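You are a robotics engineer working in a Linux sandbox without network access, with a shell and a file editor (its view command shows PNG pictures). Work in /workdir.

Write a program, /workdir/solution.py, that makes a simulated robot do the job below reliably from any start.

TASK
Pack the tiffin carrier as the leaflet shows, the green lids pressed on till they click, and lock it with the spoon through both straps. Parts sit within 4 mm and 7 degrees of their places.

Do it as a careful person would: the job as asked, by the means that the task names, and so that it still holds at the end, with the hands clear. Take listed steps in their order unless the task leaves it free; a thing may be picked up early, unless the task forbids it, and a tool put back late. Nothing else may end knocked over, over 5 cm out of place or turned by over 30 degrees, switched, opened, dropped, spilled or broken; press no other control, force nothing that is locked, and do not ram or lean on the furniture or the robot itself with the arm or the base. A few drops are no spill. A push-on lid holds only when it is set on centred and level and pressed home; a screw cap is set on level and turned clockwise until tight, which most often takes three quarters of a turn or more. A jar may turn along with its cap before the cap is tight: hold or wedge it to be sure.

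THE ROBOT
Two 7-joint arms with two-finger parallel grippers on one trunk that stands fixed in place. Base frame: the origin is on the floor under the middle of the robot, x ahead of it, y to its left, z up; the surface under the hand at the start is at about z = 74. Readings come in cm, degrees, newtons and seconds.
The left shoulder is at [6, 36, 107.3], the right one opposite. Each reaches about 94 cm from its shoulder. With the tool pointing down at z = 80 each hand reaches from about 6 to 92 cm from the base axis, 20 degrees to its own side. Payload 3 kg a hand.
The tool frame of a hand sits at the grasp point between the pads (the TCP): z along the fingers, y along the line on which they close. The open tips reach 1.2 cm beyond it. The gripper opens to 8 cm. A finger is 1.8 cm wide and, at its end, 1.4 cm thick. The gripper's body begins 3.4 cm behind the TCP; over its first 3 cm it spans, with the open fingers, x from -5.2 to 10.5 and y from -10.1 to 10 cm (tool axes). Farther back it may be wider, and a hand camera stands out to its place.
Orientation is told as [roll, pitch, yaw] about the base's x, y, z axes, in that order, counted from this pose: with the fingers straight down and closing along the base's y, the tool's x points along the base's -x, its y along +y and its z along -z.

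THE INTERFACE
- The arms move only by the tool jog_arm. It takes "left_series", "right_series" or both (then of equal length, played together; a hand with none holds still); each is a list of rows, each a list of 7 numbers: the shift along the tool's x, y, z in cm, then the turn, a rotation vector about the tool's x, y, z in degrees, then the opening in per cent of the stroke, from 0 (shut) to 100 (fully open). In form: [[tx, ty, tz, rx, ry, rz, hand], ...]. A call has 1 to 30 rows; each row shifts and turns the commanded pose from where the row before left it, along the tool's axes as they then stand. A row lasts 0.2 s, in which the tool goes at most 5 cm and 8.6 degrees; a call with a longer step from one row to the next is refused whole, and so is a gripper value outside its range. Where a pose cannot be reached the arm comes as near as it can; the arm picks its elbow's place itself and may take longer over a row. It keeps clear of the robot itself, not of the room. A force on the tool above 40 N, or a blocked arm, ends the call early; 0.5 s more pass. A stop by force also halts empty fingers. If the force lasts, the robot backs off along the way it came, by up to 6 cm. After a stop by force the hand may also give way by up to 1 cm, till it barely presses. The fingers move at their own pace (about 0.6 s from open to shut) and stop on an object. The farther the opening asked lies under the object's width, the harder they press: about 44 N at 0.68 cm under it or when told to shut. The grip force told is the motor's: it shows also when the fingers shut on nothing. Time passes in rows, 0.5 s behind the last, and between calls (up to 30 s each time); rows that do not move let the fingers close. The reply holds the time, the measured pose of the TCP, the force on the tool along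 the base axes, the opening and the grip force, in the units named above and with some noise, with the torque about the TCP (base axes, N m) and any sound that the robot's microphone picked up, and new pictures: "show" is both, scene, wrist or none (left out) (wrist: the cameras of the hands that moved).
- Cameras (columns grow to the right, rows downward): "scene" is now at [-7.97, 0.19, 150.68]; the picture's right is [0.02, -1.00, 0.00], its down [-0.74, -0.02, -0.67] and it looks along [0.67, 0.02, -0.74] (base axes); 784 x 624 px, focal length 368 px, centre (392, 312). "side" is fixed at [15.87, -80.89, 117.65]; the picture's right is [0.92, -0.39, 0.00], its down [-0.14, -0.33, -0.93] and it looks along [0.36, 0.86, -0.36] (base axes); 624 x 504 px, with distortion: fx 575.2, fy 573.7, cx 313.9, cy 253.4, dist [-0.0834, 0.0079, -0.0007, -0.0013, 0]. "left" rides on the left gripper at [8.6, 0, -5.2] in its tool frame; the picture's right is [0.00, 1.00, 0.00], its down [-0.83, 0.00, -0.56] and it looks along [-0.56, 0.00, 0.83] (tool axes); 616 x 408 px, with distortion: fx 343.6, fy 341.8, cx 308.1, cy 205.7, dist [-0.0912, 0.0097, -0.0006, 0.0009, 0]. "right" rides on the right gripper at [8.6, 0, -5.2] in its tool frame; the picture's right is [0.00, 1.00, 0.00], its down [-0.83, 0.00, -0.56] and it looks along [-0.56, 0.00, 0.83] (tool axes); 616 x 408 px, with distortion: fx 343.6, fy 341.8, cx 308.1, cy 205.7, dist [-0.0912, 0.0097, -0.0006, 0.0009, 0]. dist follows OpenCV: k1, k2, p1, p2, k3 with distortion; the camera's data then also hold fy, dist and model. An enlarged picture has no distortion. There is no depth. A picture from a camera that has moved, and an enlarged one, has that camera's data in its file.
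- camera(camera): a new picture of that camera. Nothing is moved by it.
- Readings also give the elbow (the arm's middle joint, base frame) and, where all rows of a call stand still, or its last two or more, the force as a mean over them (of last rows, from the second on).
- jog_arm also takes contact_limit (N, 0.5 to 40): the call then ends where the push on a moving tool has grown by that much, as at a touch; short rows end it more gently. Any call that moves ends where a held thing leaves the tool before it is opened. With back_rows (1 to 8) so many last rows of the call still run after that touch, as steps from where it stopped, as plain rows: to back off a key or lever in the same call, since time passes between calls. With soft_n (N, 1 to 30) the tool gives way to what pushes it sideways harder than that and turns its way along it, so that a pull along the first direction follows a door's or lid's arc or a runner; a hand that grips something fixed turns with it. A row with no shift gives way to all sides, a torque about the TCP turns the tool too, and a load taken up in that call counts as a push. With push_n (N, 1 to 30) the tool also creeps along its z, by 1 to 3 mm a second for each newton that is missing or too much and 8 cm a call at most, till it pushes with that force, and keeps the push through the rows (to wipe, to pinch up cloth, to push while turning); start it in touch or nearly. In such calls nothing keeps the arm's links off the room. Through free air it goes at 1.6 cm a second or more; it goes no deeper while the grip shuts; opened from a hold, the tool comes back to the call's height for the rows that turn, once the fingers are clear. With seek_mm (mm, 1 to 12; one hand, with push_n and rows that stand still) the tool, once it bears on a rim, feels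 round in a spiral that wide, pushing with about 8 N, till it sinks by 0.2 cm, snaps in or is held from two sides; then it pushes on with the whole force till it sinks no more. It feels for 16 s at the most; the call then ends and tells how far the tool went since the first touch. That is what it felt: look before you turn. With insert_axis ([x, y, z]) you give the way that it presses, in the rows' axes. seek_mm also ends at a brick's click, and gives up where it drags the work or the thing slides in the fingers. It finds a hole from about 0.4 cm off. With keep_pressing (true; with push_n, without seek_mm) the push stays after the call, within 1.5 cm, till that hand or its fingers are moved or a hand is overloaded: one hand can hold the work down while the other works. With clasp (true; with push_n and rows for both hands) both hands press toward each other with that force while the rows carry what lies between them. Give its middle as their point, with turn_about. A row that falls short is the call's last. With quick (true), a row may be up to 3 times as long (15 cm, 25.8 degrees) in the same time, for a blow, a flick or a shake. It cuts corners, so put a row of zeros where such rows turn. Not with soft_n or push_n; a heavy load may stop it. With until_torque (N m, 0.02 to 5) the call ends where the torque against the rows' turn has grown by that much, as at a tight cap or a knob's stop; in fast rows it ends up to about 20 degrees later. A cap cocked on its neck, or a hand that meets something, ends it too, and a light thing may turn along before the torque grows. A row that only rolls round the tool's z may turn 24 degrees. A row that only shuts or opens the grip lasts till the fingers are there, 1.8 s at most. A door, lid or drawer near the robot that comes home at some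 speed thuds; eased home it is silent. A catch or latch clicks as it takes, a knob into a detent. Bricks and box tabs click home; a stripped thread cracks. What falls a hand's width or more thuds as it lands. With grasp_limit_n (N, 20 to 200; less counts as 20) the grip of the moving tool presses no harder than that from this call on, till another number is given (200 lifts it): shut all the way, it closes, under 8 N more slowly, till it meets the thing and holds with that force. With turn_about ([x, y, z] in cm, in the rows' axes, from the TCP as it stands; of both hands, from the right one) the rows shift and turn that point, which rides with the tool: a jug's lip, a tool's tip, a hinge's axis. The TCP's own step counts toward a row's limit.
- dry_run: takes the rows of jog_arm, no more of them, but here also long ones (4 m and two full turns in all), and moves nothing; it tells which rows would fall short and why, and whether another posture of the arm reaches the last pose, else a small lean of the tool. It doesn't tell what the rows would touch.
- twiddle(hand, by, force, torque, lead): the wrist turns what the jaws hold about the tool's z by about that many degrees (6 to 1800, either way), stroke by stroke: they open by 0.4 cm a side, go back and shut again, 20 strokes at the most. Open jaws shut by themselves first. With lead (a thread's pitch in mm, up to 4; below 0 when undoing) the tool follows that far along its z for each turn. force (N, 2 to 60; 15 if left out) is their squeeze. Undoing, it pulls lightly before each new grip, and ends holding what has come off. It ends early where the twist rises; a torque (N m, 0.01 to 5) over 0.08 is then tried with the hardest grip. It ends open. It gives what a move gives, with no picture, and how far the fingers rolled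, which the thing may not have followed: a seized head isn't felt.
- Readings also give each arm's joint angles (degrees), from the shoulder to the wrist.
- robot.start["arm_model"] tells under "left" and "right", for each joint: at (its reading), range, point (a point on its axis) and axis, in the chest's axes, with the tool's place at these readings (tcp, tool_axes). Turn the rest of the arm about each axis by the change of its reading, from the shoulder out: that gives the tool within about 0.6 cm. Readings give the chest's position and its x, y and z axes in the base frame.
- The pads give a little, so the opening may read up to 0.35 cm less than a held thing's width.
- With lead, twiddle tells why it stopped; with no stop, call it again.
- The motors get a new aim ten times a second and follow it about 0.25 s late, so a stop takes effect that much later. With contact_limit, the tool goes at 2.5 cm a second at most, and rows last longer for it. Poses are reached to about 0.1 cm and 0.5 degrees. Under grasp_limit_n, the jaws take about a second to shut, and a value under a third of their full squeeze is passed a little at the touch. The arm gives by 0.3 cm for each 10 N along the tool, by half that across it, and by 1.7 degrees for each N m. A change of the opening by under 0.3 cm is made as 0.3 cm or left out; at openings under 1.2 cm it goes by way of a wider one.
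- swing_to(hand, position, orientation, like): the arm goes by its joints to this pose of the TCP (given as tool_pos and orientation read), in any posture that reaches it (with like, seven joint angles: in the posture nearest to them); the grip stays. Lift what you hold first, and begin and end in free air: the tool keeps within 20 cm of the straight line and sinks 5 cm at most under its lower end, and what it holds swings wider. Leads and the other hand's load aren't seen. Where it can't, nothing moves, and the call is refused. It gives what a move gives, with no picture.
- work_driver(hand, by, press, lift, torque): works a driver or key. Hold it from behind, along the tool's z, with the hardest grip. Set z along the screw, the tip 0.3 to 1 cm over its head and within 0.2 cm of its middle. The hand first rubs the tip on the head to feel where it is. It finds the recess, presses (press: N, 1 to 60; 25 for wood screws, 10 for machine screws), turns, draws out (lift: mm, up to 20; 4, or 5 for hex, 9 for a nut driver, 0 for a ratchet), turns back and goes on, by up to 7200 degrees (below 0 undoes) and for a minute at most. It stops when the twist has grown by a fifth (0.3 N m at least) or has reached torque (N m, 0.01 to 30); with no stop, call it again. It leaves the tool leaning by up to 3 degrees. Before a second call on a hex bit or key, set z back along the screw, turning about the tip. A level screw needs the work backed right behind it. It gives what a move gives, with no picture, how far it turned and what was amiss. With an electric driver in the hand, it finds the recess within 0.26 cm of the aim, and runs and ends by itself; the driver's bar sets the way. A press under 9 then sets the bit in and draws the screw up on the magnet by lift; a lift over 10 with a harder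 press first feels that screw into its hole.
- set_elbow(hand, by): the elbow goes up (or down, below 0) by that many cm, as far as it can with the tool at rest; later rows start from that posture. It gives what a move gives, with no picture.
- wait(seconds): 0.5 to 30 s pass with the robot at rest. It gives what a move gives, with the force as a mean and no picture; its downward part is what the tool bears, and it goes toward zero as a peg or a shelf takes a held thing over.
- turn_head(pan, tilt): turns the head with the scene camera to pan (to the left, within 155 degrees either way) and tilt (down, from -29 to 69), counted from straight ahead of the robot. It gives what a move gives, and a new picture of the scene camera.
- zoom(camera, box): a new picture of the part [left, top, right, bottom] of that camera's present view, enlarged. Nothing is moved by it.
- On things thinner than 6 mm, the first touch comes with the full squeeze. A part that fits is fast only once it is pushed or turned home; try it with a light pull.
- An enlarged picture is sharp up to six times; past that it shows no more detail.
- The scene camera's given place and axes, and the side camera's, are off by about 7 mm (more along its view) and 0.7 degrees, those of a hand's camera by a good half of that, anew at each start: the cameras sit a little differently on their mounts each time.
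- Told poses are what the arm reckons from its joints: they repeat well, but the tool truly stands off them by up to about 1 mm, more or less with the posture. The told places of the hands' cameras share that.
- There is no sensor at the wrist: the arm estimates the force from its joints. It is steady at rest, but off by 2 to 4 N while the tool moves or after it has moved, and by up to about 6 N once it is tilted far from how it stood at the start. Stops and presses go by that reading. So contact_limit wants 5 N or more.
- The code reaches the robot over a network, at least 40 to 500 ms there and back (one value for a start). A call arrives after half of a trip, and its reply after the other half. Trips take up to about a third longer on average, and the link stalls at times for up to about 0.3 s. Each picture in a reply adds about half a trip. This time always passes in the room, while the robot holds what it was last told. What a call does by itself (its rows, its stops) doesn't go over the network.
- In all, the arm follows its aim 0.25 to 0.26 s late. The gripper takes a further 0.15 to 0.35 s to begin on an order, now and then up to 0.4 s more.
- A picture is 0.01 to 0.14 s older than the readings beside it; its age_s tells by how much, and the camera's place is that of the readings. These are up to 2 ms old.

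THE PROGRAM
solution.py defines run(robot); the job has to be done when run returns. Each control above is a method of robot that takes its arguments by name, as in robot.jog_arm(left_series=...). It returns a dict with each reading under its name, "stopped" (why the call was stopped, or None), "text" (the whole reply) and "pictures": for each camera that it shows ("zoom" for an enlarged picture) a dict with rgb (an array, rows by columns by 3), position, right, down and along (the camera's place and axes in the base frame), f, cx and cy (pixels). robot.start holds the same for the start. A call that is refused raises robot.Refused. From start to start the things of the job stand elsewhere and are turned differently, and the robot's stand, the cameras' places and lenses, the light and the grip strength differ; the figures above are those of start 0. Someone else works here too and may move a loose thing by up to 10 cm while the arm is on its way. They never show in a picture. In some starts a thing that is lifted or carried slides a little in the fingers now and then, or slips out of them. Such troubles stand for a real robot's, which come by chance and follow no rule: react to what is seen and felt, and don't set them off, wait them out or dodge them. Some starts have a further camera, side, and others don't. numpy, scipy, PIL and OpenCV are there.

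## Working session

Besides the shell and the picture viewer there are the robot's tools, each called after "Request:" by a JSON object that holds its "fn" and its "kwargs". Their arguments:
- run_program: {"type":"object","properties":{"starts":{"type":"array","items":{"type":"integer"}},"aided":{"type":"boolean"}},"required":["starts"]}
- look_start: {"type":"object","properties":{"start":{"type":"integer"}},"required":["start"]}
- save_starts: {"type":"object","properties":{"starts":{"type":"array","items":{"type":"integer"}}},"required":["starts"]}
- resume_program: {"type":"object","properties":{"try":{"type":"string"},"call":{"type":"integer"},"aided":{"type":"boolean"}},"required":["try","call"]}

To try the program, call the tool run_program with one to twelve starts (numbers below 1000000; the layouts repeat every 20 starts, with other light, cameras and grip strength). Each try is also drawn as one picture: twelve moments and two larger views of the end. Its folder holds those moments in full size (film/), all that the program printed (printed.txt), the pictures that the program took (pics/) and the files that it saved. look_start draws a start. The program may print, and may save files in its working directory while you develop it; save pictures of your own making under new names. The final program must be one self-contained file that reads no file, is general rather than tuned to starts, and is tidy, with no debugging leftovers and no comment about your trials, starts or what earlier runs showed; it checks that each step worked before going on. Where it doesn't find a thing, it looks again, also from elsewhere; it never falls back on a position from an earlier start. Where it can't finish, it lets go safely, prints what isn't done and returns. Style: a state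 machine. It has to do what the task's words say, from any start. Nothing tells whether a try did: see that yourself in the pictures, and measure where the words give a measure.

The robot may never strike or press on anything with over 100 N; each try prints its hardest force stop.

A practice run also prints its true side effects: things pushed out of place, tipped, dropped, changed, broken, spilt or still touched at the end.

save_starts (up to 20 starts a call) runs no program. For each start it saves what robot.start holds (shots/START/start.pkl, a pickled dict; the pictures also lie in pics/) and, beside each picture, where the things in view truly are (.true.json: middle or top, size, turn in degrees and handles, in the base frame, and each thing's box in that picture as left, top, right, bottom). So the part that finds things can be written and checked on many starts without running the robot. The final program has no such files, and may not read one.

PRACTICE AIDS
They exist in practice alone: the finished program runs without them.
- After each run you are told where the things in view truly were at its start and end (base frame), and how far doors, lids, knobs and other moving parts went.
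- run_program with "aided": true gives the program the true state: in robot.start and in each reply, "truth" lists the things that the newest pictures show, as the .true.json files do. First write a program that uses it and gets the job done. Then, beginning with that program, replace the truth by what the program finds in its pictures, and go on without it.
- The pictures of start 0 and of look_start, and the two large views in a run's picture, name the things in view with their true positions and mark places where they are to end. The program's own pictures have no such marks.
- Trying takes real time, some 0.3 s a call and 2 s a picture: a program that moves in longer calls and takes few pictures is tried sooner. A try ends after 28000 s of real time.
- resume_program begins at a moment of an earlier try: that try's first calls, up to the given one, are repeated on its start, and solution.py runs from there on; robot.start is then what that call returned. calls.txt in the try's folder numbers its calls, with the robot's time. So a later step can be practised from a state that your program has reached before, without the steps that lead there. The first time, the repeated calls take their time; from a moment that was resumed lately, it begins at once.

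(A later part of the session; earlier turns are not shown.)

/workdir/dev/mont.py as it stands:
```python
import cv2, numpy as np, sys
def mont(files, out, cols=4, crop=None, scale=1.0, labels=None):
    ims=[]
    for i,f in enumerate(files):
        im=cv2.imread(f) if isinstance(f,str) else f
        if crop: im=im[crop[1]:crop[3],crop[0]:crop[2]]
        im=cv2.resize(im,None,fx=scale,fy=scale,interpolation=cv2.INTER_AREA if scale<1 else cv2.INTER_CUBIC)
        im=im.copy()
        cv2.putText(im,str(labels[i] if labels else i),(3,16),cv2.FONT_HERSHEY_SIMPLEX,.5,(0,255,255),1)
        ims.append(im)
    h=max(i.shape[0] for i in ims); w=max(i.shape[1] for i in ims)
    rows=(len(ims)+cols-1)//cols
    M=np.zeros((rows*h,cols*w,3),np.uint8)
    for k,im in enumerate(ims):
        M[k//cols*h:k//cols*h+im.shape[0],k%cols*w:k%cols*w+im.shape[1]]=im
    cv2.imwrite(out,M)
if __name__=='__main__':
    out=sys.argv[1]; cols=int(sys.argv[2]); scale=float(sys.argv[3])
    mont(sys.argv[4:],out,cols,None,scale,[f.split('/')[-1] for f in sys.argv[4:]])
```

Request:
{"fn": "run_program", "kwargs": {"starts": [25,27,28,34,36,37,38,39], "aided": true}}

```text
start 25: the program ran to its end; ended at 87 s after 32 calls; force stops 0; side effects: none; picture: runs/013_start25/film.png
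truly, at the start (base frame, cm): tiffin carrier frame middle [46.8, -14.8, 83.3], turned 135.0 degrees; rice tin middle [42.0, 4.1, 77.0], turned -90.0 degrees; small inner plate middle [59.0, -49.5, 75.2], turned -90.0 degrees; empty tiffin tin middle [42.0, 20.5, 77.0], turned -90.0 degrees; empty tiffin tin middle [57.6, 4.1, 77.0], turned -90.0 degrees; tiffin lid middle [59.4, 22.7, 75.6], turned 2.0 degrees; tiffin handle middle [60.8, -33.9, 77.3], turned -90.0 degrees; long locking spoon middle [38.3, -40.8, 75.7], turned -90.0 degrees; chutney pot middle [45.3, -29.7, 75.7], turned -90.0 degrees; small white idli middle [46.8, -44.7, 75.5], turned -90.0 degrees; chutney pot middle [45.3, -37.2, 75.7], turned -90.0 degrees; small white idli middle [46.8, -52.2, 75.5], turned -90.0 degrees; green pot lid middle [53.1, -29.7, 74.9], turned -90.0 degrees; green pot lid middle [54.8, -39.0, 74.9], turned 171.0 degrees; lunch tray middle [49.8, -40.7, 74.9], turned -90.0 degrees; tin tray middle [49.8, 12.3, 74.7], turned -90.0 degrees
truly, at the end (base frame, cm): tiffin carrier frame middle [46.8, -14.8, 83.3], turned 135.0 degrees; rice tin middle [42.0, 4.1, 77.0], turned -90.0 degrees; small inner plate middle [59.0, -49.5, 75.2], turned -90.0 degrees; empty tiffin tin middle [42.0, 20.5, 77.0], turned -90.0 degrees; empty tiffin tin middle [57.6, 4.1, 77.0], turned -90.0 degrees; tiffin lid middle [59.4, 22.7, 75.6], turned 2.0 degrees; tiffin handle middle [60.8, -33.9, 77.3], turned -90.0 degrees; long locking spoon middle [38.3, -40.8, 75.7], turned -90.0 degrees; chutney pot middle [45.3, -29.7, 75.7], turned -90.0 degrees; small white idli middle [46.8, -44.7, 75.5], turned -90.0 degrees; chutney pot middle [45.3, -37.2, 75.7], turned -90.0 degrees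; small white idli middle [46.8, -52.2, 75.5], turned -90.0 degrees; green pot lid middle [53.1, -29.7, 74.9], turned -90.0 degrees; green pot lid middle [54.8, -39.0, 74.9], turned 171.0 degrees; yellow t-shirt middle [55.4, 61.7, 76.8], its own corners (two of the hem, then the upper outer ends) [[53.1, 56.6, 74.1], [47.6, 66.8, 74.2], [47.2, 66.1, 74.2], [60.1, 59.3, 74.1]], the middle of its top edge [61.2, 66.5, 74.5], 19% lying open; lunch tray middle [49.8, -40.7, 74.9], turned -90.0 degrees

start 27: the program ran to its end; ended at 84 s after 32 calls; force stops 0; side effects: none; picture: runs/013_start27/film.png
truly, at the start (base frame, cm): tiffin carrier frame middle [64.3, -4.4, 83.3], turned -7.0 degrees; rice tin middle [51.5, 17.2, 77.0], turned -94.0 degrees; small inner plate middle [67.5, -39.0, 75.2], turned -94.0 degrees; empty tiffin tin middle [52.5, 33.6, 77.0], turned -94.0 degrees; empty tiffin tin middle [66.6, 14.1, 77.0], turned -67.0 degrees; tiffin lid middle [68.1, 32.6, 75.6], turned -94.0 degrees; tiffin handle middle [70.5, -23.5, 77.3], turned -94.0 degrees; long locking spoon middle [47.5, -28.8, 75.7], turned -94.0 degrees; chutney pot middle [55.3, -18.2, 75.7], turned -94.0 degrees; small white idli middle [81.5, -38.2, 75.1], turned 1.0 degrees; chutney pot middle [55.9, -30.5, 75.7], turned 25.0 degrees; small white idli middle [55.1, -40.7, 75.5], turned -94.0 degrees; green pot lid middle [63.1, -18.8, 74.9], turned -94.0 degrees; green pot lid middle [62.5, -26.3, 74.9], turned -94.0 degrees; tin tray middle [59.8, 24.9, 74.7], turned -94.0 degrees; lunch tray middle [59.0, -29.5, 74.9], turned -94.0 degrees
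truly, at the end (base frame, cm): tiffin carrier frame middle [64.3, -4.4, 83.3], turned -7.0 degrees; rice tin middle [51.5, 17.2, 77.0], turned -94.0 degrees; small inner plate middle [67.5, -39.0, 75.2], turned -94.0 degrees; empty tiffin tin middle [52.5, 33.6, 77.0], turned -94.0 degrees; empty tiffin tin middle [66.6, 14.1, 77.0], turned -67.0 degrees; tiffin lid middle [68.1, 32.6, 75.6], turned -94.0 degrees; tiffin handle middle [70.5, -23.5, 77.3], turned -94.0 degrees; long locking spoon middle [47.5, -28.8, 75.7], turned -94.0 degrees; chutney pot middle [55.3, -18.2, 75.7], turned -94.0 degrees; small white idli middle [81.5, -38.2, 75.1], turned 1.0 degrees; chutney pot middle [55.9, -30.5, 75.7], turned 25.0 degrees; small white idli middle [55.1, -40.7, 75.5], turned -94.0 degrees; green pot lid middle [63.1, -18.8, 74.9], turned -94.0 degrees; green pot lid middle [62.5, -26.3, 74.9], turned -94.0 degrees

start 28: the program ran to its end; ended at 86 s after 32 calls; force stops 0; side effects: none; picture: runs/013_start28/film.png
truly, at the start (base frame, cm): tiffin carrier frame middle [62.3, -6.0, 83.3], turned 21.0 degrees; rice tin middle [52.2, 14.0, 77.0], turned -92.0 degrees; small inner plate middle [69.0, -44.5, 75.2], turned -90.0 degrees; empty tiffin tin middle [52.9, 30.4, 77.0], turned -92.0 degrees; empty tiffin tin middle [67.7, 13.3, 77.0], turned -92.0 degrees; tiffin lid middle [68.9, 28.1, 75.6], turned 6.0 degrees; tiffin handle middle [70.8, -28.9, 77.3], turned -90.0 degrees; long locking spoon middle [48.3, -35.8, 75.7], turned -90.0 degrees; chutney pot middle [55.3, -24.7, 75.7], turned -90.0 degrees; small white idli middle [56.8, -39.7, 75.5], turned -90.0 degrees; chutney pot middle [80.7, -40.8, 75.3],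 turned 10.0 degrees; small white idli middle [56.8, -47.2, 75.5], turned -90.0 degrees; green pot lid middle [63.1, -24.7, 74.9], turned -90.0 degrees; green pot lid middle [63.1, -32.2, 74.9], turned -90.0 degrees; lunch tray middle [59.8, -35.7, 74.9], turned -90.0 degrees; tin tray middle [60.3, 21.8, 74.7], turned -92.0 degrees
truly, at the end (base frame, cm): tiffin carrier frame middle [62.3, -6.0, 83.3], turned 21.0 degrees; rice tin middle [52.2, 14.0, 77.0], turned -92.0 degrees; small inner plate middle [69.0, -44.5, 75.2], turned -90.0 degrees; empty tiffin tin middle [52.9, 30.4, 77.0], turned -92.0 degrees; empty tiffin tin middle [67.7, 13.3, 77.0], turned -92.0 degrees; tiffin lid middle [68.9, 28.1, 75.6], turned 6.0 degrees; tiffin handle middle [70.8, -28.9, 77.3], turned -90.0 degrees; long locking spoon middle [48.3, -35.8, 75.7], turned -90.0 degrees; chutney pot middle [55.3, -24.7, 75.7], turned -90.0 degrees; small white idli middle [56.8, -39.7, 75.5], turned -90.0 degrees; chutney pot middle [80.7, -40.8, 75.3], turned 10.0 degrees; small white idli middle [56.8, -47.2, 75.5], turned -90.0 degrees; green pot lid middle [63.1, -24.7, 74.9], turned -90.0 degrees; green pot lid middle [63.1, -32.2, 74.9], turned -90.0 degrees

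start 34: the program crashed; ended at 73 s after 31 calls; force stops 0; side effects: none; picture: runs/013_start34/film.png
truly, at the start (base frame, cm): tiffin carrier frame middle [68.2, -14.7, 83.3], turned 71.0 degrees; rice tin middle [52.5, 5.2, 77.0], turned -93.0 degrees; small inner plate middle [69.0, -49.5, 75.2], turned -90.0 degrees; empty tiffin tin middle [53.2, 21.6, 77.0], turned -93.0 degrees; empty tiffin tin middle [66.2, 2.2, 77.0], turned 85.0 degrees; tiffin lid middle [71.1, 20.4, 75.6], turned 135.0 degrees; tiffin handle middle [70.8, -33.9, 77.3], turned -90.0 degrees; long locking spoon middle [48.3, -40.8, 75.7], turned -90.0 degrees; chutney pot middle [55.3, -29.7, 75.7], turned -90.0 degrees; small white idli middle [80.9, -48.6, 75.1], turned -67.0 degrees; chutney pot middle [56.7, -40.3, 75.7], turned 115.0 degrees; small white idli middle [56.8, -52.2, 75.5], turned -90.0 degrees; green pot lid middle [63.1, -29.7, 74.9], turned -90.0 degrees; green pot lid middle [63.1, -37.2, 74.9], turned -90.0 degrees; tin tray middle [60.7, 13.1, 74.7], turned -93.0 degrees; lunch tray middle [59.8, -40.7, 74.9], turned -90.0 degrees
truly, at the end (base frame, cm): tiffin carrier frame middle [68.2, -14.7, 83.3], turned 71.0 degrees; rice tin middle [52.5, 5.2, 77.0], turned -93.0 degrees; small inner plate middle [69.0, -49.5, 75.2], turned -90.0 degrees; empty tiffin tin middle [53.2, 21.6, 77.0], turned -93.0 degrees; empty tiffin tin middle [66.2, 2.2, 77.0], turned 85.0 degrees; tiffin lid middle [71.1, 20.4, 75.6], turned 135.0 degrees; tiffin handle middle [70.8, -33.9, 77.3], turned -90.0 degrees; long locking spoon middle [48.3, -40.8, 75.7], turned -90.0 degrees; chutney pot middle [55.3, -29.7, 75.7], turned -90.0 degrees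; small white idli middle [80.9, -48.6, 75.1], turned -67.0 degrees; chutney pot middle [56.7, -40.3, 75.7], turned 115.0 degrees; small white idli middle [56.8, -52.2, 75.5], turned -90.0 degrees; green pot lid middle [63.1, -29.7, 74.9], turned -90.0 degrees; green pot lid middle [63.1, -37.2, 74.9], turned -90.0 degrees; tiffin leaflet middle [90.7, -10.3, 87.3], turned -90.0 degrees; lunch tray middle [59.8, -40.7, 74.9], turned -90.0 degrees
Traceback (most recent call last):
  File "solution.py", line 237, in run
    go(a,up,up2,p)
    ~~^^^^^^^^^^^^
  File "solution.py", line 214, in go
    r=a.move(*g,rest=4)
  File "solution.py", line 203, in move
    reply = self.jog(rows, **options)
  File "solution.py", line 192, in jog
    return self.link.call("jog_arm", **{self.side + "_series": series}, **options)
           ~~~~~~~~~~~~~~^^^^^^^^^^^^^^^^^^^^^^^^^^^^^^^^^^^^^^^^^^^^^^^^^^^^^^^^^
  File "solution.py", line 99, in call
    reply = getattr(self.robot, control)(**arguments)
Refused: row 1 steps farther than a row can; nothing moved

start 36: the program ran to its end; ended at 84 s after 32 calls; force stops 0; side effects: none; picture: runs/013_start36/film.png
truly, at the start (base frame, cm): tiffin carrier frame middle [45.3, -1.3, 83.3], turned -86.0 degrees; rice tin middle [35.2, 19.5, 77.0], turned -98.0 degrees; small inner plate middle [54.0, -34.5, 75.2], turned -90.0 degrees; empty tiffin tin middle [37.6, 35.8, 77.0], turned -98.0 degrees; empty tiffin tin middle [53.0, 16.5, 77.0], turned 69.0 degrees; tiffin lid middle [53.1, 33.5, 75.6], turned -98.0 degrees; tiffin handle middle [55.8, -18.9, 77.3], turned -90.0 degrees; long locking spoon middle [33.3, -25.8, 75.7], turned -90.0 degrees; chutney pot middle [40.3, -14.7, 75.7], turned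 -90.0 degrees; small white idli middle [41.8, -29.7, 75.5], turned -90.0 degrees; chutney pot middle [63.7, -33.7, 75.3], turned -25.0 degrees; small white idli middle [41.8, -37.2, 75.5], turned -90.0 degrees; green pot lid middle [48.1, -14.7, 74.9], turned -90.0 degrees; green pot lid middle [48.1, -22.2, 74.9], turned -90.0 degrees; lunch tray middle [44.8, -25.7, 74.9], turned -90.0 degrees; tiffin leaflet middle [74.2, -3.3, 87.3], turned -89.0 degrees
truly, at the end (base frame, cm): tiffin carrier frame middle [45.3, -1.3, 83.3], turned -86.0 degrees; rice tin middle [35.2, 19.5, 77.0], turned -98.0 degrees; small inner plate middle [54.0, -34.5, 75.2], turned -90.0 degrees; empty tiffin tin middle [37.6, 35.8, 77.0], turned -98.0 degrees; empty tiffin tin middle [53.0, 16.5, 77.0], turned 69.0 degrees; tiffin lid middle [53.1, 33.5, 75.6], turned -98.0 degrees; tiffin handle middle [55.8, -18.9, 77.3], turned -90.0 degrees; long locking spoon middle [33.3, -25.8, 75.7], turned -90.0 degrees; chutney pot middle [40.3, -14.7, 75.7], turned -90.0 degrees; small white idli middle [41.8, -29.7, 75.5], turned -90.0 degrees; chutney pot middle [63.7, -33.7, 75.3], turned -25.0 degrees; small white idli middle [41.8, -37.2, 75.5], turned -90.0 degrees; green pot lid middle [48.1, -14.7, 74.9], turned -90.0 degrees; green pot lid middle [48.1, -22.2, 74.9], turned -90.0 degrees; yellow t-shirt middle [50.4, 76.7, 76.8], its own corners (two of the hem, then the upper outer ends) [[48.1, 71.6, 74.1], [42.6, 81.8, 74.2], [42.2, 81.1, 74.2], [55.1, 74.3, 74.1]], the middle of its top edge [56.2, 81.5, 74.5], 19% lying open

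start 37: the program ran to its end; ended at 84 s after 32 calls; force stops 0; side effects: none; picture: runs/013_start37/film.png
truly, at the start (base frame, cm): tiffin carrier frame middle [52.6, -11.7, 83.3], turned 4.0 degrees; rice tin middle [40.7, 5.1, 77.0], turned -89.0 degrees; small inner plate middle [57.5, -44.3, 75.2], turned -114.0 degrees; empty tiffin tin middle [40.5, 21.5, 77.0], turned -89.0 degrees; empty tiffin tin middle [56.3, 5.3, 77.0], turned -89.0 degrees; tiffin lid middle [56.1, 21.7, 75.6], turned -89.0 degrees; tiffin handle middle [60.8, -28.9, 77.3], turned -90.0 degrees; long locking spoon middle [38.3, -35.8, 75.7], turned -90.0 degrees; chutney pot middle [45.3, -24.7, 75.7], turned -90.0 degrees; small white idli middle [46.8, -39.7, 75.5], turned -90.0 degrees; chutney pot middle [45.3, -32.2, 75.7], turned -90.0 degrees; small white idli middle [46.8, -47.2, 75.5], turned -90.0 degrees; green pot lid middle [53.1, -24.7, 74.9], turned -90.0 degrees; green pot lid middle [72.2, -39.4, 74.5], turned -143.0 degrees; lunch tray middle [49.8, -35.7, 74.9], turned -90.0 degrees; tin tray middle [48.4, 13.4, 74.7], turned -89.0 degrees
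truly, at the end (base frame, cm): tiffin carrier frame middle [52.6, -11.7, 83.3], turned 4.0 degrees; rice tin middle [40.7, 5.1, 77.0], turned -89.0 degrees; small inner plate middle [57.5, -44.3, 75.2], turned -114.0 degrees; empty tiffin tin middle [40.5, 21.5, 77.0], turned -89.0 degrees; empty tiffin tin middle [56.3, 5.3, 77.0], turned -89.0 degrees; tiffin lid middle [56.1, 21.7, 75.6], turned -89.0 degrees; tiffin handle middle [60.8, -28.9, 77.3], turned -90.0 degrees; long locking spoon middle [38.3, -35.8, 75.7], turned -90.0 degrees; chutney pot middle [45.3, -24.7, 75.7], turned -90.0 degrees; small white idli middle [46.8, -39.7, 75.5], turned -90.0 degrees; chutney pot middle [45.3, -32.2, 75.7], turned -90.0 degrees; small white idli middle [46.8, -47.2, 75.5], turned -90.0 degrees; green pot lid middle [53.1, -24.7, 74.9], turned -90.0 degrees; green pot lid middle [72.2, -39.4, 74.5], turned -143.0 degrees; yellow t-shirt middle [55.4, 66.7, 76.8], its own corners (two of the hem, then the upper outer ends) [[53.1, 61.6, 74.1], [47.6, 71.8, 74.2], [47.2, 71.1, 74.2], [60.1, 64.3, 74.1]], the middle of its top edge [61.2, 71.5, 74.5], 19% lying open

start 38: the program ran to its end; ended at 86 s after 32 calls; force stops 0; side effects: none; picture: runs/013_start38/film.png
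truly, at the start (base frame, cm): tiffin carrier frame middle [67.6, -8.5, 83.3], turned 8.0 degrees; rice tin middle [51.8, 8.9, 77.0], turned -90.0 degrees; small inner plate middle [69.0, -44.5, 75.2], turned -90.0 degrees; empty tiffin tin middle [51.9, 25.3, 77.0], turned -90.0 degrees; empty tiffin tin middle [67.4, 8.7, 77.0], turned -90.0 degrees; tiffin lid middle [65.2, 25.3, 75.6], turned 94.0 degrees; tiffin handle middle [70.8, -28.9, 77.3], turned -90.0 degrees; long locking spoon middle [48.3, -35.8, 75.7], turned -90.0 degrees; chutney pot middle [55.3, -24.7, 75.7], turned -90.0 degrees; small white idli middle [56.8, -39.7, 75.5], turned -90.0 degrees; chutney pot middle [55.3, -32.2, 75.7], turned -90.0 degrees; small white idli middle [56.8, -47.2, 75.5], turned -90.0 degrees; green pot lid middle [63.1, -24.7, 74.9], turned -90.0 degrees; green pot lid middle [63.1, -32.2, 74.9], turned -90.0 degrees; lunch tray middle [59.8, -35.7, 74.9], turned -90.0 degrees; tin tray middle [59.6, 17.0, 74.7], turned -90.0 degrees
truly, at the end (base frame, cm): tiffin carrier frame middle [67.6, -8.5, 83.3], turned 8.0 degrees; rice tin middle [51.8, 8.9, 77.0], turned -90.0 degrees; small inner plate middle [69.0, -44.5, 75.2], turned -90.0 degrees; empty tiffin tin middle [51.9, 25.3, 77.0], turned -90.0 degrees; empty tiffin tin middle [67.4, 8.7, 77.0], turned -90.0 degrees; tiffin lid middle [65.2, 25.3, 75.6], turned 94.0 degrees; tiffin handle middle [70.8, -28.9, 77.3], turned -90.0 degrees; long locking spoon middle [48.3, -35.8, 75.7], turned -90.0 degrees; chutney pot middle [55.3, -24.7, 75.7], turned -90.0 degrees; small white idli middle [56.8, -39.7, 75.5], turned -90.0 degrees; chutney pot middle [55.3, -32.2, 75.7], turned -90.0 degrees;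 small white idli middle [56.8, -47.2, 75.5], turned -90.0 degrees; green pot lid middle [63.1, -24.7, 74.9], turned -90.0 degrees; green pot lid middle [63.1, -32.2, 74.9], turned -90.0 degrees

start 39: the program ran to its end; ended at 89 s after 32 calls; force stops 0; side effects: none; picture: runs/013_start39/film.png
truly, at the start (base frame, cm): tiffin carrier frame middle [61.8, -2.5, 83.3], turned -142.0 degrees; rice tin middle [50.0, 19.2, 77.0], turned -95.0 degrees; small inner plate middle [68.8, -36.9, 75.2], turned 174.0 degrees; empty tiffin tin middle [51.5, 35.6, 77.0], turned -95.0 degrees; empty tiffin tin middle [65.5, 17.8, 77.0], turned -95.0 degrees; tiffin lid middle [67.1, 34.1, 75.6], turned -95.0 degrees; tiffin handle middle [70.4, -22.3, 77.3], turned -88.0 degrees; long locking spoon middle [48.1, -29.9, 75.7], turned -88.0 degrees; chutney pot middle [54.8, -18.6, 75.7], turned -88.0 degrees; small white idli middle [56.6, -29.4, 75.5], turned 59.0 degrees; chutney pot middle [64.6, -26.6, 75.7], turned -15.0 degrees; small white idli middle [56.9, -41.0, 75.5], turned -88.0 degrees; green pot lid middle [62.5, -18.3, 74.9], turned -88.0 degrees; green pot lid middle [80.6, -31.2, 74.5], turned 18.0 degrees; lunch tray middle [59.6, -29.4, 74.9], turned -88.0 degrees; tin tray middle [58.5, 26.7, 74.7], turned -95.0 degrees
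truly, at the end (base frame, cm): tiffin carrier frame middle [61.8, -2.5, 83.3], turned -142.0 degrees; rice tin middle [50.0, 19.2, 77.0], turned -95.0 degrees; small inner plate middle [68.8, -36.9, 75.2], turned 174.0 degrees; empty tiffin tin middle [51.5, 35.6, 77.0], turned -95.0 degrees; empty tiffin tin middle [65.5, 17.8, 77.0], turned -95.0 degrees; tiffin lid middle [67.1, 34.1, 75.6], turned -95.0 degrees; tiffin handle middle [70.4, -22.3, 77.3], turned -88.0 degrees; long locking spoon middle [48.1, -29.9, 75.7], turned -88.0 degrees; chutney pot middle [54.8, -18.6, 75.7], turned -88.0 degrees; small white idli middle [56.6, -29.4, 75.5], turned 59.0 degrees; chutney pot middle [64.6, -26.6, 75.7], turned -15.0 degrees; small white idli middle [56.9, -41.0, 75.5], turned -88.0 degrees; green pot lid middle [62.5, -18.3, 74.9], turned -88.0 degrees; green pot lid middle [80.6, -31.2, 74.5], turned 18.0 degrees
```

```bash
cd /workdir; python3 dev/mont.py view/a.png 4 .6 runs/013_start*/pics/007_zoom.png runs/013_start*/pics/005_zoom.png
```

```text
(no output)
```

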